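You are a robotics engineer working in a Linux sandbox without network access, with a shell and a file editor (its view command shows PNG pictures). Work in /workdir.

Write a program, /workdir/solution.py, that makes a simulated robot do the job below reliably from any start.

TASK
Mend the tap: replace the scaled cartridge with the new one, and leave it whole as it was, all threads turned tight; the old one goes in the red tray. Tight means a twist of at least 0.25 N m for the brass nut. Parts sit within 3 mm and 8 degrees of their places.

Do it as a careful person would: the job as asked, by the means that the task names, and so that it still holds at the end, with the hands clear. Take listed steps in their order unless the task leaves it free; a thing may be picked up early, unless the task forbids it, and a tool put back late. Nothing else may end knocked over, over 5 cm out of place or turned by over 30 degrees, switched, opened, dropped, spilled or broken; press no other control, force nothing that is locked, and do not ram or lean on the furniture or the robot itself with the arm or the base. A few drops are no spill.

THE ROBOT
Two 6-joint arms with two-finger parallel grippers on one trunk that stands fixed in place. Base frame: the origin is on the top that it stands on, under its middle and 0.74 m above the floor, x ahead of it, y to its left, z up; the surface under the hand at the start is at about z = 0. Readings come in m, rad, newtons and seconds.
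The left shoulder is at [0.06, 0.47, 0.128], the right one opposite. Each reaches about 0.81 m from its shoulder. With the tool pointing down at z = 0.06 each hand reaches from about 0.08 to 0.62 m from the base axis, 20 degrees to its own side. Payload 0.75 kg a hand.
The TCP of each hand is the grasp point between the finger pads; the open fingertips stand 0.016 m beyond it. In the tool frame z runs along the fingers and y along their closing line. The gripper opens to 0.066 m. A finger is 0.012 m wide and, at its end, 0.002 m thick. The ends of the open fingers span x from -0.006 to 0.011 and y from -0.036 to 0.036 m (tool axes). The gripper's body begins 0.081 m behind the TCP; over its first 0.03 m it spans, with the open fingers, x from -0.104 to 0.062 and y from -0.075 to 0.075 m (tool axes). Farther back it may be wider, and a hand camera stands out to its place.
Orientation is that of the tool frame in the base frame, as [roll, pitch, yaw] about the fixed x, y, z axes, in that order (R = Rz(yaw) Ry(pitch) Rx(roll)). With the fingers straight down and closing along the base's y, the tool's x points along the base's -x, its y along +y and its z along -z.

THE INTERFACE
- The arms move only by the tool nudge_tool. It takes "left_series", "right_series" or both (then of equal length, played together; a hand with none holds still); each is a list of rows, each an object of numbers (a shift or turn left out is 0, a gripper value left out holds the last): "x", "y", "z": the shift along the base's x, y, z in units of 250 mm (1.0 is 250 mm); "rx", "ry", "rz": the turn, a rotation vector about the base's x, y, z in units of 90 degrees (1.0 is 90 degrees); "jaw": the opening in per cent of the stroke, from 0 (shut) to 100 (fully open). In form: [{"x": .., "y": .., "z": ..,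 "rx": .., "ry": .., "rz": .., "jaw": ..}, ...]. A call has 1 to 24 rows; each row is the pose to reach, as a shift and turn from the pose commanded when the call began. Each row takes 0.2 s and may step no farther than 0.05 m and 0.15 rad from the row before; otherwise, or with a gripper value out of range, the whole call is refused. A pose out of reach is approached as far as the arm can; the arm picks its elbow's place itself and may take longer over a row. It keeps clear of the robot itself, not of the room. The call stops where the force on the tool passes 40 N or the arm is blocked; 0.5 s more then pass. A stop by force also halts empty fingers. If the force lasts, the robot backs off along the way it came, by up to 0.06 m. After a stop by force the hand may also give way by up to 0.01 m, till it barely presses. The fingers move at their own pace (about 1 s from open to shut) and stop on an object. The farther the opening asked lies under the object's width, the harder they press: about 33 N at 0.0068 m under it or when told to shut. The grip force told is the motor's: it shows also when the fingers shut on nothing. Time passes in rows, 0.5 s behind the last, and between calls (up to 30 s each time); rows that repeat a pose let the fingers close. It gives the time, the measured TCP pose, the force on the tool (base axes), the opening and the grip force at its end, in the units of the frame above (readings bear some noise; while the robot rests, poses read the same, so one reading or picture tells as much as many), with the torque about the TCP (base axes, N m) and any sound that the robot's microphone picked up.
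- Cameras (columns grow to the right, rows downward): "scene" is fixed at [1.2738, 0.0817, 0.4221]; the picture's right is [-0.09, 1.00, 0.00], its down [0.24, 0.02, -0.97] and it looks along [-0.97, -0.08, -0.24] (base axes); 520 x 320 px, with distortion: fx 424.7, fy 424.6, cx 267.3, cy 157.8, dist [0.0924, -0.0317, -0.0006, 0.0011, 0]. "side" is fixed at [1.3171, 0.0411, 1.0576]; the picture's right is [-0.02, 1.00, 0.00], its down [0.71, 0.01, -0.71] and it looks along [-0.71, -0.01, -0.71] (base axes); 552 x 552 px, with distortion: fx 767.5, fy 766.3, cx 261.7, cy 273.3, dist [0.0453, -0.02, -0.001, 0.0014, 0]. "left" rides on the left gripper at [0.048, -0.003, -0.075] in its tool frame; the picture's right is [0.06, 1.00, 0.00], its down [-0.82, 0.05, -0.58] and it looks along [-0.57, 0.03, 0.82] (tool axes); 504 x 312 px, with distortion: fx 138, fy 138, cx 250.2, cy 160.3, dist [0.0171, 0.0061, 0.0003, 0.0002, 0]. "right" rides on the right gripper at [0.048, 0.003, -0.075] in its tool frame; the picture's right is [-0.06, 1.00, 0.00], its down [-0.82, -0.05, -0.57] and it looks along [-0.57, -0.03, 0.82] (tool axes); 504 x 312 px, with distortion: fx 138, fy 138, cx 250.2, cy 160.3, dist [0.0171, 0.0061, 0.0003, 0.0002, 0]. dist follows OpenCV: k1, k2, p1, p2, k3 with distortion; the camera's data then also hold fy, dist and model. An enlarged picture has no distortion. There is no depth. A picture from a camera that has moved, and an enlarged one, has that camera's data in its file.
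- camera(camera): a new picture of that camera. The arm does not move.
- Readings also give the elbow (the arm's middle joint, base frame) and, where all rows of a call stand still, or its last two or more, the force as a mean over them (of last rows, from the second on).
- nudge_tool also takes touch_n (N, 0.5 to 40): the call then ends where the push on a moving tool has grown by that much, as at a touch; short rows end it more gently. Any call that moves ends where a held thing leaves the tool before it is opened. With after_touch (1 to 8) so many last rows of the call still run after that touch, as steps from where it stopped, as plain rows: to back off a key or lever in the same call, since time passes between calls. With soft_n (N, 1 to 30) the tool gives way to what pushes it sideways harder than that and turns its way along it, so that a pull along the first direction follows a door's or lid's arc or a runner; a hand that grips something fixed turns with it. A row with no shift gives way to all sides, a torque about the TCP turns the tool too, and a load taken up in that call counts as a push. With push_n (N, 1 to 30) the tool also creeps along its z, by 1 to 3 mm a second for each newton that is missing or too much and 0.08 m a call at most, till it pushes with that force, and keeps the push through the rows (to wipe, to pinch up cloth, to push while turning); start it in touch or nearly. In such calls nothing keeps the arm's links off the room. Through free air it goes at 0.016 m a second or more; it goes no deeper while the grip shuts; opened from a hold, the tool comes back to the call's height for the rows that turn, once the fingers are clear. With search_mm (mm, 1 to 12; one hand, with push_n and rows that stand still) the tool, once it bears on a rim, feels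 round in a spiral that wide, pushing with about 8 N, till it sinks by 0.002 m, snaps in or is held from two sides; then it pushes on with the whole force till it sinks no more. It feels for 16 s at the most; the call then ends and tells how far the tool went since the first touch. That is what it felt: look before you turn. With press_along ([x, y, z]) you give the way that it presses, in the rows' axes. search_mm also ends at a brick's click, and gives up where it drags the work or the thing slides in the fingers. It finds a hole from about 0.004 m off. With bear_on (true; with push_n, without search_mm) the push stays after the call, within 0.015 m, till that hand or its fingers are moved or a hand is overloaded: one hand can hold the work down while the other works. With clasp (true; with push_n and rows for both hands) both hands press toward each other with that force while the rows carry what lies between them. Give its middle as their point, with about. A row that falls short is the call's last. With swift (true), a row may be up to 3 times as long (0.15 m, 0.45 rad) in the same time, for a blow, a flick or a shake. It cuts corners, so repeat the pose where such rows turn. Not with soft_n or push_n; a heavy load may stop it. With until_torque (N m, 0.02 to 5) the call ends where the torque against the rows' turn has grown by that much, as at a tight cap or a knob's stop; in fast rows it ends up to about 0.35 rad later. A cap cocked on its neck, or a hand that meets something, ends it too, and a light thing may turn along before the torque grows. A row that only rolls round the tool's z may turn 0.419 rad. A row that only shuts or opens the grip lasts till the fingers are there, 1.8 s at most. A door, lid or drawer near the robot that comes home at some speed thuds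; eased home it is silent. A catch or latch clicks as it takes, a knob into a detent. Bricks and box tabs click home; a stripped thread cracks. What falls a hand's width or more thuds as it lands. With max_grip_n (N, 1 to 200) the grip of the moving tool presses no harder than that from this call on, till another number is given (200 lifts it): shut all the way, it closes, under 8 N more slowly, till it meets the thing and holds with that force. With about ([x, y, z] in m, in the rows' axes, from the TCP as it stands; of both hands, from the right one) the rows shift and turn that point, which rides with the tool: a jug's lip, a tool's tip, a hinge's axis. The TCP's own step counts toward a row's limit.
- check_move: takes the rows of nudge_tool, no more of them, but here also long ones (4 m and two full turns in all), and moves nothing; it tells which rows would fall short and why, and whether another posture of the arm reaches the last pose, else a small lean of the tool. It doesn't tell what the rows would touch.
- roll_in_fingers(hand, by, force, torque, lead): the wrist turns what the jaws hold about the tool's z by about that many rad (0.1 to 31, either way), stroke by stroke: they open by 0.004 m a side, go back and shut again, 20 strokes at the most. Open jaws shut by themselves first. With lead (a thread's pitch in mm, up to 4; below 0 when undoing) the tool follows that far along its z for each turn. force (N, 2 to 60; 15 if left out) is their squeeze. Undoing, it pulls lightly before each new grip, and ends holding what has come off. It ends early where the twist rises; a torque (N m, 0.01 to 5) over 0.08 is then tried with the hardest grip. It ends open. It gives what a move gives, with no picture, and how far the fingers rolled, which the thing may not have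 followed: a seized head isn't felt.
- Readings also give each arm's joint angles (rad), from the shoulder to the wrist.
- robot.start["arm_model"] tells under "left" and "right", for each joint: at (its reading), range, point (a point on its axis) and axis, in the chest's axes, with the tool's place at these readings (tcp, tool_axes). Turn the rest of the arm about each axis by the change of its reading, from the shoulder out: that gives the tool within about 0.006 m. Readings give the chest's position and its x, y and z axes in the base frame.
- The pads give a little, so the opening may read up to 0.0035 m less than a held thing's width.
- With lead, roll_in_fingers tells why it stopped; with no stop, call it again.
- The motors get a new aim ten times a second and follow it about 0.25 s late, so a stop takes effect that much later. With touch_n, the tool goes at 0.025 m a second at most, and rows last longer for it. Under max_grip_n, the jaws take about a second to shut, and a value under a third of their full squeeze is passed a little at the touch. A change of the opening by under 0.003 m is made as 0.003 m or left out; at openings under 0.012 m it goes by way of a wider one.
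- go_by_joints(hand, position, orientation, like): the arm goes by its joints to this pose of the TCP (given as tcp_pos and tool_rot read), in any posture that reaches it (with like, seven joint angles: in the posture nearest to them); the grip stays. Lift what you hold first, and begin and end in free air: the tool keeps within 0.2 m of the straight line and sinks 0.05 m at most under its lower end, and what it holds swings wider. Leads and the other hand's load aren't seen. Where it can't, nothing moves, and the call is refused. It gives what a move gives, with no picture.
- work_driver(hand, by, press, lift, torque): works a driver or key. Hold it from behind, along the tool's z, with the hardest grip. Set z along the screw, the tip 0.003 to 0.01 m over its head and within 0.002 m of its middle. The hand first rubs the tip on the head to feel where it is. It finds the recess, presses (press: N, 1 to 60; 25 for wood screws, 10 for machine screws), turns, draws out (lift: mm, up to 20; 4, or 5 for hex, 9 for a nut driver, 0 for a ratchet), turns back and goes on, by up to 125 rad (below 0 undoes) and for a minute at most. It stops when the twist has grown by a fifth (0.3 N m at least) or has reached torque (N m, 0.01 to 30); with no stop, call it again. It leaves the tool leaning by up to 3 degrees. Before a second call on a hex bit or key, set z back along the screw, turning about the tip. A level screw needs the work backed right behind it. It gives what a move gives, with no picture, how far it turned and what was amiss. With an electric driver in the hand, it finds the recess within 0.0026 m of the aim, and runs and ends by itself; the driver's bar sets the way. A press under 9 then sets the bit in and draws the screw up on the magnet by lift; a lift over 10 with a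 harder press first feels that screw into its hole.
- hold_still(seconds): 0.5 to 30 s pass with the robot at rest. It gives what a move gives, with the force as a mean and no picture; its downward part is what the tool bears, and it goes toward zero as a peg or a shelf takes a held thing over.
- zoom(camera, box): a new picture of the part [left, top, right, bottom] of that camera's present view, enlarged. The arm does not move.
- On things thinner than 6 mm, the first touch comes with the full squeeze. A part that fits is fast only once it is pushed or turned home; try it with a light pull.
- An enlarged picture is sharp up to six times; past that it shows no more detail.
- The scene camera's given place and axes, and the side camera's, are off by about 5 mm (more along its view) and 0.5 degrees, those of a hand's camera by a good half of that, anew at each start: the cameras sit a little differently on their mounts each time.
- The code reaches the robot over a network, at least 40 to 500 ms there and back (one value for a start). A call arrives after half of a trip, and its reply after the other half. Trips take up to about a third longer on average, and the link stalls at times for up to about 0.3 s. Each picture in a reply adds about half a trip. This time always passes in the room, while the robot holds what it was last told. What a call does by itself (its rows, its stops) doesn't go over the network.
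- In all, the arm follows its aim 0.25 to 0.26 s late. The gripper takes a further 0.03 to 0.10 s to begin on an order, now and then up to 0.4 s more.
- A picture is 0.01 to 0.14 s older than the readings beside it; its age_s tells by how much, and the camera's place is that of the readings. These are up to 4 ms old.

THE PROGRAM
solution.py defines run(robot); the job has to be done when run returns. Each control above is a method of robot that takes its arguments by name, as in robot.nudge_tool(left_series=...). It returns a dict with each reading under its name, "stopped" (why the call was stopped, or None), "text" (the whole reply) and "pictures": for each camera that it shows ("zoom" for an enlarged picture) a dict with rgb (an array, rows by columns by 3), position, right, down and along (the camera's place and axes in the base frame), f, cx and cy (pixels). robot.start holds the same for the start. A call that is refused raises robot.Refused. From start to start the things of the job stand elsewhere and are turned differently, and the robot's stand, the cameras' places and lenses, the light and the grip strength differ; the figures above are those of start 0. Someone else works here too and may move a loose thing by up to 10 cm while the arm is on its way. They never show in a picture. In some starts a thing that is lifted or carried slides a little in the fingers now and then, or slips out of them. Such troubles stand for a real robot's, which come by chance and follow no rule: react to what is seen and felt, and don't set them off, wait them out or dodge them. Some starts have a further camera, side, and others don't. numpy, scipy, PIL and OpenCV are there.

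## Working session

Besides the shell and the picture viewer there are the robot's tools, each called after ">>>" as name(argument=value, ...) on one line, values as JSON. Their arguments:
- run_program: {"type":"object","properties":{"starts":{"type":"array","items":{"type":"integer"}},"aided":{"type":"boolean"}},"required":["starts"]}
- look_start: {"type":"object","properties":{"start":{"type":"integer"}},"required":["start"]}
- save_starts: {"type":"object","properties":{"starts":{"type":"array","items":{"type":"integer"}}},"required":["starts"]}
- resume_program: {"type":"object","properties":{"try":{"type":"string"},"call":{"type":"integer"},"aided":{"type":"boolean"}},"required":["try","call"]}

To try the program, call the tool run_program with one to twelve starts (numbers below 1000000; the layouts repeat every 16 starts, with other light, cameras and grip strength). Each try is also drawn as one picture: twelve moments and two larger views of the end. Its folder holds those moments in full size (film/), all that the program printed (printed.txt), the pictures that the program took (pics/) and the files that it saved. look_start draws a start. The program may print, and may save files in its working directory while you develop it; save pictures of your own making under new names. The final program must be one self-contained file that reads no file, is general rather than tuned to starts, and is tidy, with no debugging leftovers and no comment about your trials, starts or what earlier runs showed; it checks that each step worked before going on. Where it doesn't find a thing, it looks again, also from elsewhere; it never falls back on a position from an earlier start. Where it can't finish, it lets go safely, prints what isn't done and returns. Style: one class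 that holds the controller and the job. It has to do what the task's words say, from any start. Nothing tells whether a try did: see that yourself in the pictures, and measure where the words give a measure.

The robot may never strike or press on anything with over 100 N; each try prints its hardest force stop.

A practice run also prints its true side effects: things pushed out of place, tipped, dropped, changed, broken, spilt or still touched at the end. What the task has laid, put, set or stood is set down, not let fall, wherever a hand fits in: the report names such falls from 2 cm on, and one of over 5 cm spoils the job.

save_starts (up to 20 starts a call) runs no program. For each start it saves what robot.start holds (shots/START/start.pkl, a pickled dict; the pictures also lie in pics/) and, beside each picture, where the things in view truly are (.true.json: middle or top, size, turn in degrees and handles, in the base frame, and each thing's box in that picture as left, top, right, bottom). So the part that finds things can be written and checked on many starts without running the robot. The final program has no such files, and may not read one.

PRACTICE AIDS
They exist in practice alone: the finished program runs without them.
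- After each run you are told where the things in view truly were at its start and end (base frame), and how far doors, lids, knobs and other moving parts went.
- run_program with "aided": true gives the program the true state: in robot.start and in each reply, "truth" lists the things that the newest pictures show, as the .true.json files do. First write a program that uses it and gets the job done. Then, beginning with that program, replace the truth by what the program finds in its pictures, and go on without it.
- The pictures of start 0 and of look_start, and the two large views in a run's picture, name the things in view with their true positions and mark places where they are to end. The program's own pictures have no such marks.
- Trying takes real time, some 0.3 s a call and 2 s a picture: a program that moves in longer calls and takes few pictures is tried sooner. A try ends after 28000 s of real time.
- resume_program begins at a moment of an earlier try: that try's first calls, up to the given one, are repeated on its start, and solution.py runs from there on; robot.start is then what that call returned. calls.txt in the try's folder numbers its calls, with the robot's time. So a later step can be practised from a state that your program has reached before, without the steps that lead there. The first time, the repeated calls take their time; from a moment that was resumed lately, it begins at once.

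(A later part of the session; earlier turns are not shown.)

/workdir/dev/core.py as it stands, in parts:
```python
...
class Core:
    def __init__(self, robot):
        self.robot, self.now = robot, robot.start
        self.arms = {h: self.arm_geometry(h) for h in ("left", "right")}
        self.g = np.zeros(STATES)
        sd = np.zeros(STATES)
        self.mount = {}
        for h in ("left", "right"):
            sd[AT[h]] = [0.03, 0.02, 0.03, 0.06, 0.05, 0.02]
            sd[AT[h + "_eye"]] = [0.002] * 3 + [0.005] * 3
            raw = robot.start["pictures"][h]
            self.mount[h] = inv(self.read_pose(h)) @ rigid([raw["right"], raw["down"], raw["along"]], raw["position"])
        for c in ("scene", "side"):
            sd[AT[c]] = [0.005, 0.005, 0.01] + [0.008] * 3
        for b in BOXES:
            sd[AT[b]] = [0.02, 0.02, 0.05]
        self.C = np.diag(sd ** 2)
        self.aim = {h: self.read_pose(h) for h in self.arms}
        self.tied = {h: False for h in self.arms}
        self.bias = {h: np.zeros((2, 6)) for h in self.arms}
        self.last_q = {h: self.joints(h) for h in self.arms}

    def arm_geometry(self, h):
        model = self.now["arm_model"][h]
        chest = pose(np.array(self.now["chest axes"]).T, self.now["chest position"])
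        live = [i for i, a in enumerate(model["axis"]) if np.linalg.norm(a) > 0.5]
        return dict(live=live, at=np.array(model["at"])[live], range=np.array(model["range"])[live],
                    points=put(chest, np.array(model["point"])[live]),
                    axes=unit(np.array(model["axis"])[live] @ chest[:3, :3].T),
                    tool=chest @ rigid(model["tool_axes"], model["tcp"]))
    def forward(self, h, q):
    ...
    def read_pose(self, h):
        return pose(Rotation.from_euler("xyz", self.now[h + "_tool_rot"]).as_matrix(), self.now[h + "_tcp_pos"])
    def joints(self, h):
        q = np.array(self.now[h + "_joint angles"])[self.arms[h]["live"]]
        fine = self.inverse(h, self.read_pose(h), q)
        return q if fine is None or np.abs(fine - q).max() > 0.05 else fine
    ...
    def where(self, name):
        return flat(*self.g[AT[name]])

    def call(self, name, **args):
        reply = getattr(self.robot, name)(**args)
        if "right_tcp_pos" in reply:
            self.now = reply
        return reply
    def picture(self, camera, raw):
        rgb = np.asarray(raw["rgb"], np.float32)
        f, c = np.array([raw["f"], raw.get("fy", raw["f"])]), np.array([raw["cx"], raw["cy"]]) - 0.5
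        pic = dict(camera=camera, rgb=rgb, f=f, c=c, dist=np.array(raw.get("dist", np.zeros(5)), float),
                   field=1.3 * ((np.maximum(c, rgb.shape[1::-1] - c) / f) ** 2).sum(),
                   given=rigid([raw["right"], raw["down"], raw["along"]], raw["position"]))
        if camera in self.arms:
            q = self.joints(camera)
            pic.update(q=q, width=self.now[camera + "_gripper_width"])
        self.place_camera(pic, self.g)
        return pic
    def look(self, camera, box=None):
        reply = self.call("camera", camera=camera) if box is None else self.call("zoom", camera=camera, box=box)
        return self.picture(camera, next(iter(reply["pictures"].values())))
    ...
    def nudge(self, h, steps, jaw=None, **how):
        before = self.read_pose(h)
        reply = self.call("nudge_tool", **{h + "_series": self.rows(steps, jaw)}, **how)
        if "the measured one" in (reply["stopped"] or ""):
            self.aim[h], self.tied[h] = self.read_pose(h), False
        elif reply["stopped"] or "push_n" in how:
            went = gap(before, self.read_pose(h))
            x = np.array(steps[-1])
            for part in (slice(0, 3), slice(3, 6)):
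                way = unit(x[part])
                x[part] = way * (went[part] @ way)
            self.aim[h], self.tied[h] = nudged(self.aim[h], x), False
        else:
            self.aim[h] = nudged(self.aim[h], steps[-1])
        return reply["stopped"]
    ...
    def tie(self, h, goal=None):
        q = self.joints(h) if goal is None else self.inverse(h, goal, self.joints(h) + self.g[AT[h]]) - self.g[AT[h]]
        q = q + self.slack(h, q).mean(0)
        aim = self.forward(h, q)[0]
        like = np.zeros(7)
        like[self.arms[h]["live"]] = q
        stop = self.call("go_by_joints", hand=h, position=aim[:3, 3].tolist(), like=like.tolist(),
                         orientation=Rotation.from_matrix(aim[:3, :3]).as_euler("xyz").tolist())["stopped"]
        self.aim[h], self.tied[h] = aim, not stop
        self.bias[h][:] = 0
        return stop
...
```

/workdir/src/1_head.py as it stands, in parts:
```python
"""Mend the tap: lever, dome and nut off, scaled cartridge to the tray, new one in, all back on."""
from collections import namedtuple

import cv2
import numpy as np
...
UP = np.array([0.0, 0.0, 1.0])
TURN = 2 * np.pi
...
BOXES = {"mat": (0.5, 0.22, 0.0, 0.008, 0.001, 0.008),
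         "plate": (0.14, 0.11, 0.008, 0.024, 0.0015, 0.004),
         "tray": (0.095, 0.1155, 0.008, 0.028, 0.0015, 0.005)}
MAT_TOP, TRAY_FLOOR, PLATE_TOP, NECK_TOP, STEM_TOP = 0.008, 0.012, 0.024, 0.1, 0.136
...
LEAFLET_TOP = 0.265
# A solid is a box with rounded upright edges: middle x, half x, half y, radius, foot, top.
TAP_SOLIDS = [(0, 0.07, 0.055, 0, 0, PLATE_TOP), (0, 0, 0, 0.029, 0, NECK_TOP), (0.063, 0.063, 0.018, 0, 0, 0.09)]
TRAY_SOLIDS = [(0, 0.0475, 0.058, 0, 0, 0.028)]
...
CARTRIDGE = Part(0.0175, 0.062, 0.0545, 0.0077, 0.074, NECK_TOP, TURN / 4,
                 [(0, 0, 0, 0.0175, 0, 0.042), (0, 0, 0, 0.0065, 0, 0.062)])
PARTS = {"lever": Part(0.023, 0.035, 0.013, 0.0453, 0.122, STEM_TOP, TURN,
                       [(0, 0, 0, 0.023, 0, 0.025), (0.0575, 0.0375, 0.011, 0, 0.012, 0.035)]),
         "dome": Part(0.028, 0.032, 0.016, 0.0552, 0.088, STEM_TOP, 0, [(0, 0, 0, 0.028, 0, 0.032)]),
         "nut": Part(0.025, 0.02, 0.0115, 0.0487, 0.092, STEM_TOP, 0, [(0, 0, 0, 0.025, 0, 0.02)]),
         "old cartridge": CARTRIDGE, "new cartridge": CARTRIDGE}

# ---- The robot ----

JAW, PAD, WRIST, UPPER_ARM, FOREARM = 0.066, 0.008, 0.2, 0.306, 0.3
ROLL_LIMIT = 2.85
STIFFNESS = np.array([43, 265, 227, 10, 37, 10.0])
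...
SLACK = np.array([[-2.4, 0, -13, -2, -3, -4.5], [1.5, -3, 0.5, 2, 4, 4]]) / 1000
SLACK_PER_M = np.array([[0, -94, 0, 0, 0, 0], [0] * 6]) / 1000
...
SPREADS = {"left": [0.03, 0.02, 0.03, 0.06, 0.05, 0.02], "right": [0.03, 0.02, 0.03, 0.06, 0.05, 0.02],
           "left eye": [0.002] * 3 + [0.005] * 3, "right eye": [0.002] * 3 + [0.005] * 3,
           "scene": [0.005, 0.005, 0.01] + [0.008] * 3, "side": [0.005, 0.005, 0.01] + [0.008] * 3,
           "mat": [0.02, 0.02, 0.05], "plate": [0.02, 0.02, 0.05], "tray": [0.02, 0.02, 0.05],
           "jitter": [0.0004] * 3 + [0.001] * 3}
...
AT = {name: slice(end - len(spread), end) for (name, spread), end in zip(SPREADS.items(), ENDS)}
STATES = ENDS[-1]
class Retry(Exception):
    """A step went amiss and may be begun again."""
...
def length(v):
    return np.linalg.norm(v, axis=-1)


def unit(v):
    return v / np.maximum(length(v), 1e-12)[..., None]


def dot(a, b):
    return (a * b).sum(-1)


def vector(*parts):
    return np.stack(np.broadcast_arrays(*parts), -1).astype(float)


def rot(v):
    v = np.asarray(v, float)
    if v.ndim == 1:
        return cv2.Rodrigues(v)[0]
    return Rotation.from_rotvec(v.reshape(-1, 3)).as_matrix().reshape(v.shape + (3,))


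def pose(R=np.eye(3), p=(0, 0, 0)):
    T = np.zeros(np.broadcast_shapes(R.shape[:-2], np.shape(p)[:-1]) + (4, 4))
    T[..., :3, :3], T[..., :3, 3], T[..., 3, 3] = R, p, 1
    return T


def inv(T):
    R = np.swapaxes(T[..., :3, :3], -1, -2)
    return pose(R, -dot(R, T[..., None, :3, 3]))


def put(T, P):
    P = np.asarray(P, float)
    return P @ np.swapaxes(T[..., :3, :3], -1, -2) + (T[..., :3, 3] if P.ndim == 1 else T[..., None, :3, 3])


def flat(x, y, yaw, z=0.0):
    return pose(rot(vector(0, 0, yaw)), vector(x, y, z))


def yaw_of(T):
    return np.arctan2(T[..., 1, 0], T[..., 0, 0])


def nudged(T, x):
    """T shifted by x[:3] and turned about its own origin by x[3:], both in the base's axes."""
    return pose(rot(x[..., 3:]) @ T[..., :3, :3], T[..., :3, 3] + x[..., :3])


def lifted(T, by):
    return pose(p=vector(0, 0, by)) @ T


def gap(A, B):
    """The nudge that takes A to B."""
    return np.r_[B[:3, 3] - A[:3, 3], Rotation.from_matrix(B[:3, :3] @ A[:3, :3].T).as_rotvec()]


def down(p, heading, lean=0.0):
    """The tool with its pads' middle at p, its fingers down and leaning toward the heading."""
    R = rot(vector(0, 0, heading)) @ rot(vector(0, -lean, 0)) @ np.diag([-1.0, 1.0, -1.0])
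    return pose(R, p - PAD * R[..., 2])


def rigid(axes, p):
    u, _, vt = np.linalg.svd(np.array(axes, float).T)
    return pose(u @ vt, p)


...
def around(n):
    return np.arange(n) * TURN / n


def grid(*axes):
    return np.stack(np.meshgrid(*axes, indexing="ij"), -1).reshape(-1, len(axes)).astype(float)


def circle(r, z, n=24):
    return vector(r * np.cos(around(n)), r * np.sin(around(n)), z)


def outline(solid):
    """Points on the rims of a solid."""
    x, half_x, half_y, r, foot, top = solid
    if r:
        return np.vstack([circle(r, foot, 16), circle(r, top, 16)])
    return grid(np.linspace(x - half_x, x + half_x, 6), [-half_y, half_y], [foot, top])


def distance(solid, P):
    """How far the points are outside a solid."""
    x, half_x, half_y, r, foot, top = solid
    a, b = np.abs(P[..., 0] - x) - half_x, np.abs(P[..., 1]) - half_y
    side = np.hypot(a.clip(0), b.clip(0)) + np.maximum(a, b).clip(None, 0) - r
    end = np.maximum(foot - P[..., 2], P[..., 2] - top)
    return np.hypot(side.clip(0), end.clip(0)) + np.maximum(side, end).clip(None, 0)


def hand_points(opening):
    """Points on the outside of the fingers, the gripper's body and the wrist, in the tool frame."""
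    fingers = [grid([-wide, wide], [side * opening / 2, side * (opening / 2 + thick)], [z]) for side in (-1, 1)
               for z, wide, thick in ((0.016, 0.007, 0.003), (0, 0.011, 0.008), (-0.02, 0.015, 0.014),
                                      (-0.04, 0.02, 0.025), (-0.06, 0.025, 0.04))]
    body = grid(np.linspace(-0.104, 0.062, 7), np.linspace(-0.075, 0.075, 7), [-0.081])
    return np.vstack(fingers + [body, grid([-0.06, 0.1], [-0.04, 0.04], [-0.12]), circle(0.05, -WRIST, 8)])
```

View /workdir/v/a.png

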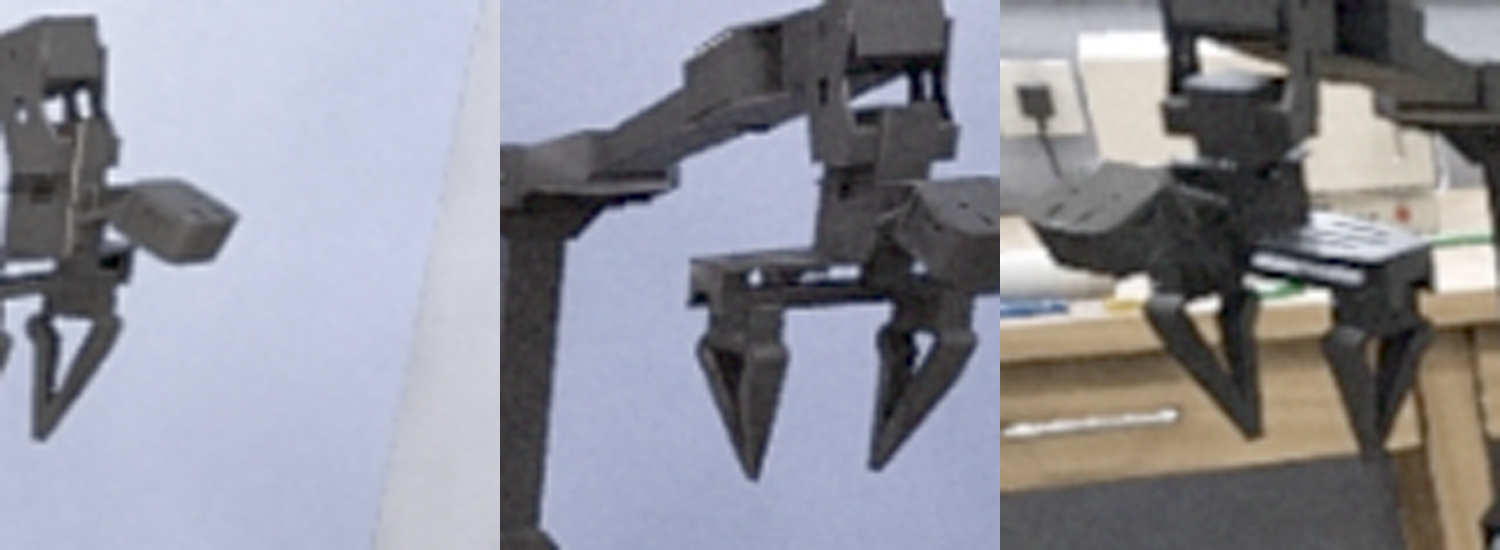

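```bash
cd /workdir/src && python3 - <<'EOF'
s=open('1_head.py').read()
i=s.index('def hand_points')
s=s[:i]+'''def hand_points(opening):
    """Points on the outside of the fingers, the gripper's body and the wrist, in the tool frame."""
    fingers = [grid([-0.007 - 0.18 * up, 0.007 + 0.18 * up], side * (opening / 2 + np.array([0, 0.003 + 0.55 * up])),
                    [0.016 - up]) for side in (-1, 1) for up in (0, 0.015, 0.03, 0.048, 0.066)]
    rail = grid([-0.03, 0, 0.03], np.linspace(-0.075, 0.075, 7), [-0.081])
    cameras = grid([-0.104, -0.08, -0.055, 0.062], [-0.028, 0, 0.028], [-0.078])
    return np.vstack(fingers + [rail, cameras, grid([-0.104, 0.062], [-0.028, 0.028], [-0.13]), circle(0.045, -WRIST, 8)])
'''
open('1_head.py','w').write(s)
EOF
cat > 2_vision.py <<'EOF'


# ---- Pictures: dicts with rgb, the camera's pose T, its lens and what has been worked out. ----

def project(pic, P):
    Q = put(inv(pic["T"]), P)
    z = np.maximum(Q[..., 2], 1e-4)
    x, y = Q[..., 0] / z, Q[..., 1] / z
    if pic["dist"].any():
        k1, k2, p1, p2, k3 = pic["dist"]
        r = np.minimum(x * x + y * y, pic["field"])
        g = 1 + r * (k1 + r * (k2 + r * k3))
        x, y = x * g + 2 * p1 * x * y + p2 * (r + 2 * x * x), y * g + p1 * (r + 2 * y * y) + 2 * p2 * x * y
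    return np.stack([x, y], -1) * pic["f"] + pic["c"]


def on_level(pic, uv, z):
    """Where the rays through these pixels meet the height z."""
    seen = (np.asarray(uv, float) - pic["c"]) / pic["f"]
    xy = cv2.undistortPoints(seen.reshape(-1, 1, 2), np.eye(3), pic["dist"]).reshape(-1, 2)
    way, eye = vector(*xy.T, 1) @ pic["T"][:3, :3].T, pic["T"][:3, 3]
    return eye + way * ((z - eye[2]) / way[:, 2].clip(None, -1e-3))[:, None]


def sample(image, uv, how=cv2.INTER_LINEAR):
    uv = uv.astype(np.float32)
    return cv2.remap(image, uv[..., 0], uv[..., 1], how, borderMode=cv2.BORDER_REPLICATE)


def inside(pic, uv, margin=1):
    return ((uv > margin) & (uv < np.array(pic["rgb"].shape[1::-1]) - 1 - margin)).all(-1)


def paint(mask, pic, P):
    """Marks the hull of the points in the mask."""
    P = P[put(inv(pic["T"]), P)[:, 2] > 0.002]
    if len(P) > 2:
        cv2.fillConvexPoly(mask, cv2.convexHull(project(pic, P).clip(-3000, 3000).round().astype(np.int32)), 1)


def blueness(logs):
    return logs[..., 2] - logs[..., 0]


def redness(logs):
    return logs[..., 0] - logs[..., 1]


def ramp(value, none, full):
    return ((value - none) / (full - none)).clip(0, 1)


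# ---- The edges of the mat, the tap's plate and the tray tell the cameras where they are. ----

def box_edges(name, eye):
    """Points on a box's outline as seen from the eye: place, direction, outward, radius, side."""
    long, wide, foot, top, r, step = BOXES[name]
    rows = []
    for side, out in enumerate(circle(1, 0, 4)):
        half, run = (wide / 2, long) if side % 2 else (long / 2, wide)
        along = np.cross(UP, out)
        z = foot + r if eye @ out > half else top - r
        for s in np.linspace(0.01 - run / 2, run / 2 - 0.01, int(run / step)):
            rows.append(np.r_[out * (half - r) + along * s + z * UP, along, out, r, side])
    return np.array(rows)


def limb(E, T, eye):
    """Where the view grazes the rounded edges E of a box at T; their directions; outward."""
    P, along, out = put(T, E[:, :3]), E[:, 3:6] @ T[:3, :3].T, E[:, 6:9] @ T[:3, :3].T
    across = unit(np.cross(along, P - eye))
    across *= np.where(dot(across, out) < 0, -1, 1)[:, None]
    return P + across * E[:, 9:10], along, across


def edge_score(name, a, b):
    """How much the log colours a inside and b outside look like that box's edge."""
    brighter = (b - a).mean(-1)
    if name == "mat":
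        return np.minimum(blueness(a - b) - 0.2, brighter) * (redness(b) < 0.3) * (blueness(a) > 0.25)
    if name == "plate":
        return (blueness(b - a) - 0.12) * (redness(a) < 0.15) * (brighter > -0.3) * (blueness(b) > 0.3)
    return (redness(a - b) - 0.3) * (redness(a) > 0.3)


def find_edges(pic, name, T, reach, mask):
    """Seeks the box's outline within reach pixels: the points found, their pixels and normals,
    and how many were in view."""
    E = box_edges(name, put(inv(T), pic["T"][:3, 3]))
    P, along, across = limb(E, T, pic["T"][:3, 3])
    at = project(pic, P)
    along = unit(project(pic, P + 1e-4 * along) - at)
    normal = along[:, ::-1] * [1, -1]
    normal *= np.sign(dot(normal, project(pic, P + 1e-4 * across) - at))[:, None]
    s = np.arange(-reach - 4, reach + 4.01, 0.5)
    uv = at[:, None] + s[:, None] * normal[:, None]
    colour = sum(sample(pic["rgb"], uv + k * along[:, None]) for k in (-1, 0, 1)) / 3
    free = inside(pic, uv) & (put(inv(pic["T"]), P)[:, 2:] > 0.01) & (sample(mask, uv, cv2.INTER_NEAREST) == 0)
    free = free & np.roll(free, 5, 1) & np.roll(free, -5, 1) & (np.abs(s) <= reach)
    logs = gaussian_filter1d(np.log(colour + 12), 1.2, axis=1)
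    score = edge_score(name, np.roll(logs, 5, 1), np.roll(logs, -5, 1)) * free * (1 - 0.5 * (s / reach) ** 2).clip(0)
    i, j = np.arange(len(E)), score.argmax(1)
    found = score[i, j] > 0.05
    j = j.clip(8, len(s) - 9)
    near = colour[i[:, None], j[:, None] + np.arange(-8, 9)]
    change = np.array([-1.0, 0, 1]) if name == "plate" else (near[:, -3:].mean(1) - near[:, :3].mean(1))[:, None]
    slope = gaussian_filter1d(dot(near, change), 1.3, axis=1, order=1, mode="nearest")
    k = slope[:, 1:-1].argmax(1) + 1
    before, peak, after = slope[i, k - 1], slope[i, k], slope[i, k + 1]
    fine = (0.5 * (before - after) / np.minimum(before - 2 * peak + after, -1e-9)).clip(-1, 1)
    at = at + (s[j] + 0.5 * (k - 8 + fine))[:, None] * normal
    return E[found], at[found], normal[found], int(free[:, len(s) // 2].sum())


def edge_errors(pic, T, E, at, normal):
    """How far the outline lies from the edges found (pixels), and how that changes as the box moves."""
    P = limb(E, T, pic["T"][:3, 3])[0]
    expected = project(pic, P)
    rate = np.stack([dot(project(pic, P + 1e-5 * way) - expected, normal) / 1e-5 for way in np.eye(3)], 1)
    return dot(expected - at, normal), np.hstack([rate, np.cross(P, rate)])


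# ---- Things are found by their looks: points on their edges and on their coloured faces. ----

EDGE, SKEW, BLUE, RED, BRASS, DARK, PALE = range(7)


def layers(pic, blur):
    """Per pixel: the direction of an edge (as a doubled angle) and how far it is of each colour."""
    if "layers" not in pic:
        logs = cv2.GaussianBlur(np.log(pic["rgb"] + 20), (0, 0), 0.8)
        dy, dx = np.gradient(logs, axis=(0, 1))
        xx, yy, xy = (cv2.GaussianBlur(dot(a, b), (0, 0), 0.7) for a, b in ((dx, dx), (dy, dy), (dx, dy)))
        strength = xx + yy + 0.04 ** 2
        blue, red, light = blueness(logs), redness(logs), logs.mean(-1)
        pic["layers"] = {0: np.stack([
            (yy - xx) / strength, -2 * xy / strength, ramp(blue, 0.25, 0.5), ramp(red, 0.3, 0.6),
            ramp(-blue, 0.2, 0.5) * ramp(red, 0.55, 0.35), ramp(light, 4.1, 3.7),
            ramp(light, 4.3, 4.8) * ramp(np.abs(blue), 0.45, 0.25)], -1).astype(np.float32)}
    if blur not in pic["layers"]:
        pic["layers"][blur] = cv2.GaussianBlur(pic["layers"][0], (0, 0), blur)
    return pic["layers"][blur]


def marks(P, layer, weight, along=UP, faces=(UP, UP), radius=0.0):
    """Rows of a look: place, direction, the two faces that show it, radius of a round wall, layer, weight."""
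    columns = [np.broadcast_to(v, P.shape) for v in (P, along, *faces)]
    return np.hstack(columns + [np.tile([radius, layer, weight / len(P)], (len(P), 1))])


def rim(r, z, weight, end=1, side=1, n=24):
    out = circle(1, 0, n)
    return marks(circle(r, z, n), EDGE, weight, np.cross(UP, out), (end * UP, side * out))


def wall(r, foot, top, weight):
    P, every_way = vector(0, 0, np.linspace(foot, top, 4)), (UP, -UP)
    return np.vstack([marks(P, EDGE, weight / 2, UP, every_way, side * r) for side in (-1, 1)])


def ridge(a, b, weight, faces=(UP, UP), n=6):
    return marks(np.linspace(a, b, n), EDGE, weight, unit(np.subtract(b, a)), faces)


def face(layer, r, z, weight, end=1, n=12):
    return marks(circle(r, z, n), layer, weight, faces=(end * UP, end * UP))


def band(layer, r, z, weight, n=12):
    return marks(circle(r, z, n), layer, weight, faces=(circle(1, 0, n),) * 2)


def cartridge_look(body):
    rows = [rim(0.012, 0.042, 1), rim(0.0175, 0.034, 1), rim(0.0175, 0.004, 0.5, end=-1), wall(0.0175, 0.008, 0.032, 0.6),
            face(body, 0.015, 0.034, 0.4), band(body, 0.0175, 0.022, 0.6)]
    for out, along in zip(circle(1, 0, 4), np.roll(circle(1, 0, 4), -1, 0)):
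        corner = 0.0045 * (out + along)
        rows += [ridge(corner + 0.045 * UP, corner + 0.058 * UP, 0.2, (out, along), 4),
                 ridge(0.0045 * out - 0.003 * along + 0.06 * UP, 0.0045 * out + 0.003 * along + 0.06 * UP, 0.2, (out, UP), 4)]
    return rows


LOOKS = {name: np.vstack(rows) for name, rows in {
    "work place": [marks(grid([-0.22, -0.1, 0.1, 0.16, 0.25], [-0.1, -0.07, 0.09], [MAT_TOP]), BLUE, 1),
                   marks(grid(np.linspace(-0.22, 0.25, 8), [-0.135, 0.125], [0]), BLUE, -0.7),
                   marks(grid([-0.255, 0.285], [-0.09, 0, 0.08], [0]), BLUE, -0.4),
                   marks(grid([-0.21, -0.175, -0.14], [-0.02, 0.025, 0.07], [0.025]), RED, 1),
                   marks(grid([-0.055, 0.055], [-0.04, 0.04], [PLATE_TOP]), BLUE, -0.3)],
    "tray": [marks(grid([-0.04, 0, 0.04], [-0.05, 0, 0.05], [0.025]), RED, 1),
             marks(grid([-0.058, 0.058], [-0.05, 0, 0.05], [0.025]), RED, -0.3),
             marks(grid([-0.04, 0, 0.04], [-0.068, 0.068], [0.025]), RED, -0.3)],
    "lever": [rim(0.0205, 0.0245, 1), rim(0.023, 0.013, 0.5),
              ridge([0.028, 0.01, 0.027], [0.09, 0.01, 0.035], 0.5, n=10),
              ridge([0.028, -0.01, 0.027], [0.09, -0.01, 0.035], 0.5, n=10),
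              ridge([0.095, -0.007, 0.035], [0.095, 0.007, 0.035], 0.2, n=4),
              marks(np.array([[0.012, 0.006, 0.025]]), RED, 0.2)],
    "dome": [rim(0.014, 0.032, 1), rim(0.028, 0.025, 1), wall(0.028, 0.003, 0.022, 0.3)],
    "nut": [rim(0.0128, 0.02, 1), rim(0.024, 0.02, 1), wall(0.025, 0.003, 0.017, 0.3), face(BRASS, 0.018, 0.02, 1)],
    "old cartridge": cartridge_look(BRASS),
    "new cartridge": cartridge_look(BLUE) + [face(PALE, 0.009, 0.042, 0.4), band(RED, 0.0175, 0.008, 0.3)],
}.items()}


def likeness(pic, look, poses, blur=0):
    """How well the picture shows a thing of that look at each pose: 0 for chance, 1 at best."""
    if len(poses) > 1000:
        return np.concatenate([likeness(pic, look, part, blur) for part in np.array_split(poses, 8)])
    P, along, radius, layer, weight = look[:, :3], look[:, 3:6], look[:, 12:13], look[:, 13].astype(int), look[:, 14]
    view = P - put(inv(poses), pic["T"][:3, 3])[:, None]
    facing = (dot(view, look[:, 6:9]) < 0) | (dot(view, look[:, 9:12]) < 0)
    P = P + radius * unit(np.cross(along, view))
    uv = project(pic, put(poses, P))
    dx, dy = np.moveaxis(unit(project(pic, put(poses, P + 1e-4 * along)) - uv), -1, 0)
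    seen = facing & inside(pic, uv)
    u, v = np.moveaxis(np.where(seen[..., None], uv + 0.5, 0).astype(int), -1, 0)
    seen &= pic["mask"][v, u] == 0
    maps = layers(pic, blur)
    value = maps[v, u, layer]
    value = np.where(layer == EDGE, value * (dx * dx - dy * dy) + maps[v, u, SKEW] * 2 * dx * dy, value)
    return (seen * value) @ weight / np.maximum(seen @ weight.clip(0), 0.6 * (facing @ weight.clip(0)) + 1e-9)


def match(pics, look, poses, spread, prior=0.0, rounds=9):
    """The best of the poses, improved by random nudges that begin with that spread; and its likeness."""
    random = np.random.default_rng(0)
    spread, first = np.asarray(spread, float), poses[0]

    def rate(poses, size):
        return np.mean([likeness(pic, look, poses, round(min(size * pic["f"][0] / length(
            pic["T"][:3, 3] - first[:3, 3]) / 2, 6))) for pic in pics], 0)

    poses = poses[np.argsort(-rate(poses, spread[:3].max()))[:12]]
    return poses
EOF
```

```text
(no output)
```

```bash
cd /workdir/src && wc -l *.py && tail -n 22 2_vision.py && tail -n 9 1_head.py
```

```text
  181 1_head.py
  233 2_vision.py
  414 total
    uv = project(pic, put(poses, P))
    dx, dy = np.moveaxis(unit(project(pic, put(poses, P + 1e-4 * along)) - uv), -1, 0)
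    seen = facing & inside(pic, uv)
    u, v = np.moveaxis(np.where(seen[..., None], uv + 0.5, 0).astype(int), -1, 0)
    seen &= pic["mask"][v, u] == 0
    maps = layers(pic, blur)
    value = maps[v, u, layer]
    value = np.where(layer == EDGE, value * (dx * dx - dy * dy) + maps[v, u, SKEW] * 2 * dx * dy, value)
    return (seen * value) @ weight / np.maximum(seen @ weight.clip(0), 0.6 * (facing @ weight.clip(0)) + 1e-9)


def match(pics, look, poses, spread, prior=0.0, rounds=9):
    """The best of the poses, improved by random nudges that begin with that spread; and its likeness."""
    random = np.random.default_rng(0)
    spread, first = np.asarray(spread, float), poses[0]

    def rate(poses, size):
        return np.mean([likeness(pic, look, poses, round(min(size * pic["f"][0] / length(
            pic["T"][:3, 3] - first[:3, 3]) / 2, 6))) for pic in pics], 0)

    poses = poses[np.argsort(-rate(poses, spread[:3].max()))[:12]]
    return poses


def hand_points(opening):
    """Points on the outside of the fingers, the gripper's body and the wrist, in the tool frame."""
    fingers = [grid([-0.007 - 0.18 * up, 0.007 + 0.18 * up], side * (opening / 2 + np.array([0, 0.003 + 0.55 * up])),
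                    [0.016 - up]) for side in (-1, 1) for up in (0, 0.015, 0.03, 0.048, 0.066)]
    rail = grid([-0.03, 0, 0.03], np.linspace(-0.075, 0.075, 7), [-0.081])
    cameras = grid([-0.104, -0.08, -0.055, 0.062], [-0.028, 0, 0.028], [-0.078])
    return np.vstack(fingers + [rail, cameras, grid([-0.104, 0.062], [-0.028, 0.028], [-0.13]), circle(0.045, -WRIST, 8)])
```

```bash
cd /workdir/src && python3 - <<'EOF'
s=open('2_vision.py').read()
i=s.index('def match(')
s=s[:i]+'''def rating(pics, look, poses, within):
    """The likeness over several pictures, blurred so that a pose may be off by about so much."""
    far = [np.median(length(poses[:, :3, 3] - pic["T"][:3, 3])) for pic in pics]
    return np.mean([likeness(pic, look, poses, round(min(0.5 * within * pic["f"][0] / d, 8)))
                    for pic, d in zip(pics, far)], 0)


def polish(pics, look, place, x, spread, doubt=0.0):
    """Improves x, which place() makes a pose of, from a spread around it; doubt is what going as
    far as that spread costs. Gives the likeness and x."""
    random, first, cov = np.random.default_rng(0), x, np.diag(spread) ** 2
    for _ in range(9):
        tried = random.multivariate_normal(x, cov, 160)
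        score = rating(pics, look, place(tried), np.sqrt(cov[0, 0])) - doubt * (length((tried - first) / spread) ** 2)
        best = tried[np.argsort(-score)[:16]]
        cov = 0.15 * cov + 0.85 * (best - x).T @ (best - x) / len(best)
        x = best.mean(0)
    return rating(pics, look, place(x[None]), 0)[0], x


def shortlist(pics, look, place, seeds, step, apart, count):
    """The best few of the seeds (x, y, yaw), which lie a step from each other, no two closer than apart."""
    score, best = rating(pics, look, place(seeds), step), []
    for _ in range(count):
        best.append(seeds[score.argmax()])
        score[(length(seeds[:, :2] - best[-1][:2]) < apart) & (np.cos(seeds[:, 2] - best[-1][2]) > 1 - 100 * apart)] = -1
    return best
'''
open('2_vision.py','w').write(s)
EOF
cat > 3_arm.py <<'EOF'


class TapMender:
    """Knows where the arms and the things are, moves the hands and does the job."""

    def __init__(self, robot):
        self.robot, self.now, self.sounds = robot, robot.start, ""
        self.arms = {hand: self.arm_geometry(hand) for hand in ("left", "right")}
        self.state = np.zeros(STATES)
        self.cov = np.diag(np.concatenate(list(SPREADS.values()))) ** 2
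        self.shots = dict(robot.start["pictures"])
        self.mount = {hand: inv(self.read_pose(hand)) @ self.given_pose(self.shots[hand]) for hand in self.arms}
        self.last_joints = {hand: self.joints(hand) for hand in self.arms}
        self.hand = self.worker = None
        self.aim, self.tied, self.bias = None, False, np.zeros((2, 6))
        self.on_tap = ["old cartridge", "nut", "dome", "lever"]
        self.loose = {}
        self.held, self.hold, self.held_width = None, None, 0.0

    def call(self, control, **args):
        try:
            reply = getattr(self.robot, control)(**args)
        except self.robot.Refused as refusal:
            raise Retry(f"{control} was refused: {refusal}")
        if "right_tcp_pos" in reply:
            self.now = reply
            self.sounds += "".join(line for line in reply["text"].splitlines() if line.startswith("heard"))
        return reply

    # ---- The arms ----

    def arm_geometry(self, hand):
        model = self.now["arm_model"][hand]
        chest = pose(np.array(self.now["chest axes"]).T, self.now["chest position"])
        live = np.flatnonzero(length(np.array(model["axis"])) > 0.5)
        return dict(live=live, at=np.array(model["at"])[live], points=put(chest, model["point"])[live],
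                    axes=unit(np.array(model["axis"])[live] @ chest[:3, :3].T),
                    tool=chest @ rigid(model["tool_axes"], model["tcp"]))

    def shoulder(self, hand):
        return self.arms[hand]["points"][1]

    def forward(self, hand, q):
        """The tool's pose and the joints' points and axes."""
        arm, T, points, axes = self.arms[hand], np.eye(4), [], []
        for point, axis, angle in zip(arm["points"], arm["axes"], q - arm["at"]):
            points.append(put(T, point))
            axes.append(T[:3, :3] @ axis)
            R = rot(axis * angle)
            T = T @ pose(R, point - R @ point)
        return T @ arm["tool"], np.array(points), np.array(axes)

    def inverse(self, hand, goal, q):
        """The joint angles near q that bring the tool to the goal, or None."""
        q = np.array(q, float)
        for _ in range(60):
            T, points, axes = self.forward(hand, q)
            error = gap(T, goal)
            if np.abs(error).max() < 2e-5:
                return np.r_[q[:5], (q[5] + np.pi) % TURN - np.pi]
            J = np.vstack([np.cross(axes, T[:3, 3] - points).T, axes.T])
            step = np.linalg.solve(J.T @ J + 1e-6 * np.eye(6), J.T @ error)
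            q += step * min(1, 0.25 / np.abs(step[:5]).max(), 1 / np.abs(step).max())
        return None

    def read_pose(self, hand):
        return pose(Rotation.from_euler("xyz", self.now[hand + "_tool_rot"]).as_matrix(), self.now[hand + "_tcp_pos"])

    def joints(self, hand):
        """The joints as read, to the finer resolution of the tool's reading."""
        q = np.array(self.now[hand + "_joint angles"])[self.arms[hand]["live"]]
        fine = self.inverse(hand, self.read_pose(hand), q)
        return q if fine is None or np.abs(fine - q).max() > 0.05 else fine

    def tool(self):
        """Where the hand in use truly is."""
        return self.forward(self.hand, self.joints(self.hand) + self.state[AT[self.hand]])[0]

    def opening(self):
        return self.now[self.hand + "_gripper_width"]

    def joints_for(self, goal, near):
        """What the joints will read when the hand in use is truly at the goal."""
        offsets = self.state[AT[self.hand]]
        q = self.inverse(self.hand, goal, near + offsets)
        if q is None:
            raise Retry("a pose is out of reach")
        return q - offsets

    # ---- Moving. The robot takes steps from the pose last commanded, which is kept as the aim. ----

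    def nudge(self, steps, jaw=None, **how):
        """Plays rows of nudges from the aim; tells why the call was stopped, if it was."""
        rows = [dict(zip(("x", "y", "z", "rx", "ry", "rz"), map(float, step / np.repeat([0.25, np.pi / 2], 3))))
                for step in steps]
        if jaw is not None:
            rows = [dict(row, jaw=100 * jaw / JAW) for row in rows]
        stop = self.call("nudge_tool", **{self.hand + "_series": rows}, **how)["stopped"]
        if not stop:
            self.aim = nudged(self.aim, steps[-1])
        else:
            self.aim, self.tied = self.read_pose(self.hand) if "the measured one" in stop else self.resting_aim(), False
        return stop

    def set_jaw(self, opening):
        self.nudge([np.zeros(6)], opening)

    def slack(self, q):
        points = self.forward(self.hand, q)[1]
        return SLACK + length((points[4] - points[1])[:2]) * SLACK_PER_M + self.bias

    def resting_aim(self):
        """The command under which the arm stays where it is."""
        q = self.joints(self.hand)
        return self.forward(self.hand, q + self.slack(q).mean(0))[0]

    def tie(self):
        """Commands the present pose outright, so that the aim is known exactly again."""
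        aim, like = self.resting_aim(), np.zeros(7)
        like[self.arms[self.hand]["live"]] = self.joints(self.hand)
        with suppress(Retry):
            stop = self.call("go_by_joints", hand=self.hand, position=aim[:3, 3].tolist(), like=like.tolist(),
                             orientation=Rotation.from_matrix(aim[:3, :3]).as_euler("xyz").tolist())["stopped"]
            self.aim, self.tied = aim, not stop

    def follow(self, path, jaw=None, touching=False):
        """Leads the joints along a path, allowing for their friction and sag. In free air it
        learns from where they stop, and leaves the command where they don't creep."""
        q = self.joints(self.hand)
        if np.abs(path[-1] - q)[:3].max() > 0.1:
            self.bias *= 0.3
        back, on = self.slack(q)
        aim = self.inverse(self.hand, self.aim, q)
        share = np.full(6, 0.5) if aim is None else ((aim - q - back) / (on - back)).clip(0, 1)
        aims = []
        for to in path:
            share, q = (share + (to - q) / 0.001).clip(0, 1), to
            back, on = self.slack(q)
            aims.append(self.forward(self.hand, q + back + share * (on - back))[0])
        aims += [aims[-1], aims[-1], aims[-1] if touching else self.forward(self.hand, q + (back + on) / 2)[0]]
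        rows = [self.aim]
        for aim in aims:
            step = gap(rows[-1], aim)
            parts = int(max(length(step[:3]) / 0.045, length(step[3:]) / 0.14)) + 1
            rows += list(nudged(rows[-1], np.linspace(0, step, parts + 1)[1:]))
        for part in np.array_split(rows[1:], (len(rows) + 22) // 24):
            stop = self.nudge([gap(self.aim, T) for T in part], jaw)
            if stop:
                return stop
        if not touching:
            self.bias += 0.5 * (q - self.joints(self.hand)).clip(-0.005, 0.005) * [share == 0, share == 1]
        return None

    def move(self, goal, step=0.015, touching=False):
        """Goes straight to the goal, slowing toward its end."""
        start, path = self.tool(), [self.joints(self.hand)]
        way = gap(start, goal)
        count = int(max(length(way[:3]) / step, length(way[3:]) / 0.08)) + 1
        for share in np.sin(np.linspace(0, np.pi / 2, count + 1)[1:]):
            path.append(self.joints_for(nudged(start, way * share), path[-1]))
        return self.follow(path[1:], touching=touching)

    def relax(self):
        self.follow([self.joints(self.hand)])

    def settle(self, goal):
        for _ in range(3):
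            error = gap(self.tool(), goal)
            if length(error[:2]) < 0.0007 and abs(error[2]) < 0.0015 and length(error[3:]) < 0.012:
                break
            if self.move(goal):
                raise Retry("the hand met something")

    def bear_down(self, force):
        """Presses straight down with about that force, then eases off."""
        q = self.joints(self.hand)
        T, points, axes = self.forward(self.hand, q)
        give = np.cross(axes, T[:3, 3] - points) @ (-force * UP) / STIFFNESS
        self.follow(np.linspace(q, q + give, 7)[1:], touching=True)
        self.relax()

    def roll(self):
        """The wrist's roll, anticlockwise as seen from above."""
        arm = self.arms[self.hand]
        return -self.joints(self.hand)[5] * np.sign(arm["axes"][5] @ arm["tool"][:3, 2])

    def spin(self, angle, step=0.4, **how):
        """Rolls the wrist alone, anticlockwise as seen from above."""
        calls = int(abs(angle) / step / 22) + 1
        shares = np.r_[np.linspace(0, 1, int(abs(angle) / step / calls) + 2)[1:], 1]
        for _ in range(calls):
            stop = self.nudge(np.outer(shares, np.r_[0, 0, 0, -self.aim[:3, 2] * angle / calls]), **how)
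            if stop:
                return stop
        return None

    def raised(self, T, z):
        """The pose T lifted to the height z, leaning outward as far as the reach asks for."""
        if z <= T[2, 3]:
            return T
        side = unit(np.cross(T[:3, 3] - self.shoulder(self.hand), UP))
        poses = nudged(lifted(T, z - T[2, 3]), np.outer(np.arange(0, 1, 0.01), np.r_[0, 0, 0, side]))
        spare = self.posture(self.hand, poses)[0]
        return poses[np.argmax(spare.clip(None, 0.006))]

    def travel(self, goal, jaw=None):
        """Goes up, across and down to the goal, at the lowest height that clears everything."""
        if not self.tied:
            self.tie()
        start, offsets, best = self.tool(), self.state[AT[self.hand]], (-np.inf, None, None)
        for level in np.arange(min(start[2, 3], goal[2, 3]), 0.4, 0.02):
            try:
                first = self.joints_for(self.raised(start, level), self.joints(self.hand))
                last = self.joints_for(self.raised(goal, level), first)
            except Retry:
                continue
            count = int(np.abs((last - first) * [1, 1, 1, 0.5, 0.5, 0.5]).max() / 0.045) + 2
            across = first + np.outer(0.5 - 0.5 * np.cos(np.linspace(0, np.pi, count + 1)), last - first)
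            tools = np.array([self.forward(self.hand, q + offsets)[0] for q in across])
            margin = self.passage(tools)
            if margin > best[0]:
                best = margin, level, across
            if margin > 0:
                break
        margin, level, across = best
        if margin < -0.015:
            raise Retry("no clear way")
        path = self.shaft(start, level, across[0])[::-1] + list(across) + self.shaft(goal, level, across[-1])
        if self.follow(path, jaw):
            self.check_hold()
            raise Retry("the arm was stopped on its way")

    def shaft(self, T, level, q):
        """The joints' path from the level, where they read q, straight down to the pose T."""
        path, drop = [q], level - T[2, 3]
        if drop <= 0:
            return []
        for share in np.linspace(0, np.pi, int(drop / 0.015) + 3)[1:]:
            path.append(self.joints_for(self.raised(T, T[2, 3] + drop * (0.5 + 0.5 * np.cos(share))), path[-1]))
        return path

    def use(self, hand):
        """Puts the hand in use aside and goes on with the other."""
        if hand != self.hand:
            if self.hand:
                self.stand_aside()
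            self.hand, self.tied, self.bias = hand, False, np.zeros((2, 6))
            self.aim = self.resting_aim()

    def stand_aside(self):
        shoulder = self.shoulder(self.hand)
        heading = -0.5 * np.sign(shoulder[1])
        self.travel(down(vector(*(shoulder[:2] + 0.25 * vector(np.cos(heading), np.sin(heading))), 0.325), heading), JAW)
EOF
cat > 4_plan.py <<'EOF'

    # ---- Where things are, and where there is room ----

    def where(self, box):
        return flat(*self.state[AT[box]])

    def seat(self, name):
        return lifted(self.where("plate"), PARTS[name].seat)

    def pose_of(self, name):
        if name == self.held:
            return self.tool() @ self.hold
        if name in self.on_tap:
            return self.seat(name)
        attitude, place = self.loose[name]
        return self.resting(name, attitude, place)

    def floor(self, xy):
        """The height of what a thing stands on at these places."""
        z = np.zeros(xy.shape[:-1])
        for box, top in (("mat", MAT_TOP), ("plate", PLATE_TOP), ("tray", TRAY_FLOOR)):
            there = put(inv(self.where(box)), vector(xy[..., 0], xy[..., 1], 0))[..., :2]
            z = np.where((np.abs(there) < np.array(BOXES[box][:2]) / 2).all(-1), top, z)
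        return z

    def ground(self, place):
        """Level frames on the floor at these places (x, y, yaw)."""
        return flat(*np.moveaxis(place, -1, 0), self.floor(place[..., :2]))

    def resting(self, name, attitude, place):
        return self.ground(place) @ attitude_pose(PARTS[name], attitude)

    def solids(self, but=None):
        """Everything that stands on the table, as pairs of a pose and a solid."""
        things = [(self.where("plate"), TAP_SOLIDS), (self.where("tray"), TRAY_SOLIDS)]
        things += [(self.pose_of(name), PARTS[name].solids) for name in self.on_tap + list(self.loose) if name != but]
        return [(T, solid) for T, solids in things for solid in solids]

    def clearance(self, P, but=None):
        """How far the points keep off all things, the robot's trunk and the leaflet, which leans
        somewhere behind the mat."""
        x, y, z = np.moveaxis(put(inv(self.where("mat")), P), -1, 0)
        behind = y - BOXES["mat"][1] / 2
        leaflet = np.max([0.48 * z - 0.87 * behind, z - LEAFLET_TOP, behind - 0.3, np.abs(x - 0.05) - 0.32], 0)
        least = np.minimum(leaflet, length(P[..., :2]) - 0.055)
        for T, solid in self.solids(but):
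            least = np.minimum(least, distance(solid, put(inv(T), P), overhang=T[2, 2] < 0.9))
        return least

    def posture(self, hand, tools):
        """For tool poses: the reach to spare, the elbow, the wrist, and the wrist's bend and roll."""
        wrist = tools[..., :3, 3] - WRIST * tools[..., :3, 2]
        span = length(wrist - self.shoulder(hand))
        way = unit(wrist - self.shoulder(hand))
        along = (UPPER_ARM ** 2 - FOREARM ** 2 + span ** 2) / (2 * span)
        out = np.sqrt((UPPER_ARM ** 2 - along ** 2).clip(0))
        elbow = self.shoulder(hand) + way * along[..., None] + unit(UP - way * way[..., 2:]) * out[..., None]
        forearm = unit(wrist - elbow)
        hinge = np.cross(forearm, tools[..., :3, 2])
        bend = np.arccos(dot(forearm, tools[..., :3, 2]).clip(-1, 1))
        roll = np.arctan2(dot(hinge, tools[..., :3, 0]), dot(hinge, tools[..., :3, 1]))
        return np.minimum(0.6 - span, span - 0.18), elbow, wrist, bend, roll

    def ease(self, hand, tools, but=None):
        """Above 0 for tool poses that the open hand can take; the higher, the roomier and plainer."""
        spare, elbow, wrist, bend, roll = self.posture(hand, tools)
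        margin = np.minimum(spare, 0.1 * np.min([2.15 - bend, bend - 0.3, ROLL_LIMIT - np.abs(roll)], 0))
        able, points = margin > 0, hand_points(JAW)
        if able.any():
            arm = self.clearance(np.linspace(elbow[able], wrist[able], 5, axis=1)).min(1) - 0.029
            P = put(tools[able], points)
            room = np.minimum(self.clearance(P, but), P[..., 2] + 0.15 * points[:, 2]).min(1) - 0.003
            margin[able] = np.min([margin[able], arm, room], 0)
        effort = 0.005 * np.arccos(-tools[..., 2, 2].clip(-1, 1)) + 0.0004 * np.abs(roll)
        return np.where(margin > 0, np.minimum(margin, 0.012) + 0.01 - effort, margin)

    def passage(self, tools):
        """Above 0 if the hand and what it holds pass well clear of everything along these poses."""
        points = hand_points(JAW)
        if self.held:
            points = np.vstack([points] + [put(self.hold, outline(solid)) for solid in PARTS[self.held].solids])
        P = put(tools, points)
        room = np.minimum(self.clearance(P), P[..., 2] - MAT_TOP).min(1)
        near = np.minimum(length(tools[:, :3, 3] - tools[0, :3, 3]), length(tools[:, :3, 3] - tools[-1, :3, 3]))
        arm = self.clearance(self.posture(self.hand, tools)[1]) - 0.028
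        return min((room - np.minimum(0.002 + 0.5 * near, 0.02)).min(), arm.min())

    def grasps(self, name, attitude, steep):
        """Ways to take a resting part, as tool poses over the floor under it, leaning by steep at most."""
        part = PARTS[name]
        headings = around(2 if attitude == LYING or name == "lever" else 4 if part.period else 24)
        leans = np.arange(-6, 7) * 0.15
        heading, lean = grid(headings, leans[np.abs(leans) <= steep + 1e-6]).T
        return down({UPRIGHT: part.grip, LYING: part.radius}[attitude] * UP, heading, lean)

    def berths(self, name, attitude, box="mat", step=0.008):
        """The free places (x, y, yaw) for a part on the mat or in the tray."""
        part, T = PARTS[name], self.where(box)
        edge = np.array(BOXES[box][:2]) / 2 - part.radius - (0.002 if box == "mat" else 0.015)
        spots = grid(*[np.linspace(-half, half, int(2 * half / step) + 2) for half in edge], around(12))
        places = vector(*put(T, spots * [1, 1, 0])[:, :2].T, spots[:, 2] + yaw_of(T))
        if box == "tray":
            return places
        P = put(self.resting(name, attitude, places), np.vstack([outline(solid) for solid in part.solids]))
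        return places[(self.clearance(P, name).min(1) > 0.005) & (self.floor(places[:, :2]) == MAT_TOP)]

    def crowding(self, name, poses):
        """For poses of a loose part: how many of those yet to come off the tap would find no place."""
        waiting = len({"lever", "dome", "nut"} & set(self.on_tap) - {name}) if "old cartridge" in self.on_tap else 0
        if not waiting:
            return np.zeros(len(poses))
        places = self.berths("dome", UPRIGHT)
        tools = self.ground(places) @ down(PARTS["dome"].grip * UP, 0)
        spots = np.unique(tools[self.ease(self.worker, tools, name) > 0, :3, 3].round(4), axis=0) * [1, 1, 0]
        spots = spots[np.argsort(put(inv(self.where("mat")), spots)[:, 0])]
        room = PARTS["dome"].radius + 0.006
        free = np.all([distance(solid, put(inv(poses), spots)) > room for solid in PARTS[name].solids], 0)
        short = np.zeros(len(poses))
        for _ in range(waiting):
            short += ~free.any(1)
            free &= length(spots - spots[free.argmax(1), None]) > room + PARTS["nut"].radius
        return short

    def pairing(self, hand, name, source, tools, targets, cost=0.0):
        """The best of the tool poses for a part at source, and the best of the targets for it then:
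        their ease, the tool pose and the target's index."""
        here, best = self.ease(hand, tools, name), (-np.inf, None, None)
        for k in np.argsort(-here)[:max(1, min(16, (here > 0).sum()))]:
            if best[0] >= here[k]:
                break
            there = self.ease(hand, targets @ inv(source) @ tools[k], name)
            there = np.where(there > 0, np.maximum(there - cost, 1e-3 * np.exp(-cost) * there), there)
            if min(here[k], there.max()) > best[0]:
                best = min(here[k], there.max()), tools[k], there.argmax()
        return best
EOF
python3 - <<'EOF'
s=open('/workdir/src/1_head.py').read()
s=s.replace("from collections import namedtuple\n","from collections import namedtuple\nfrom contextlib import suppress\n")
s=s.replace('''def distance(solid, P):
    """How far the points are outside a solid."""''','''def distance(solid, P, overhang=False):
    """How far the points are outside a solid; what lies under it counts as inside, unless it may overhang."""''')
s=s.replace("    end = np.maximum(foot - P[..., 2], P[..., 2] - top)\n","    end = np.maximum(foot - P[..., 2], P[..., 2] - top) if overhang else P[..., 2] - top\n")
s=s.replace("(0.063, 0.063, 0.018, 0, 0, 0.09)","(0.063, 0.063, 0.018, 0, 0.045, 0.09)")
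s=s.replace('''         "old cartridge": CARTRIDGE, "new cartridge": CARTRIDGE}
''','''         "old cartridge": CARTRIDGE, "new cartridge": CARTRIDGE}
UPRIGHT, LYING = "upright", "lying"
''')
s=s.replace('''def hand_points(''','''def attitude_pose(part, attitude):
    """A part's pose over the floor under it. Lying, its top points along x."""
    if attitude == UPRIGHT:
        return np.eye(4)
    return pose(rot([0, np.pi / 2, 0]), [-min(part.height / 2, 0.02), 0, part.radius])


def hand_points(''')
open('/workdir/src/1_head.py','w').write(s)
EOF
```

```text
(no output)
```

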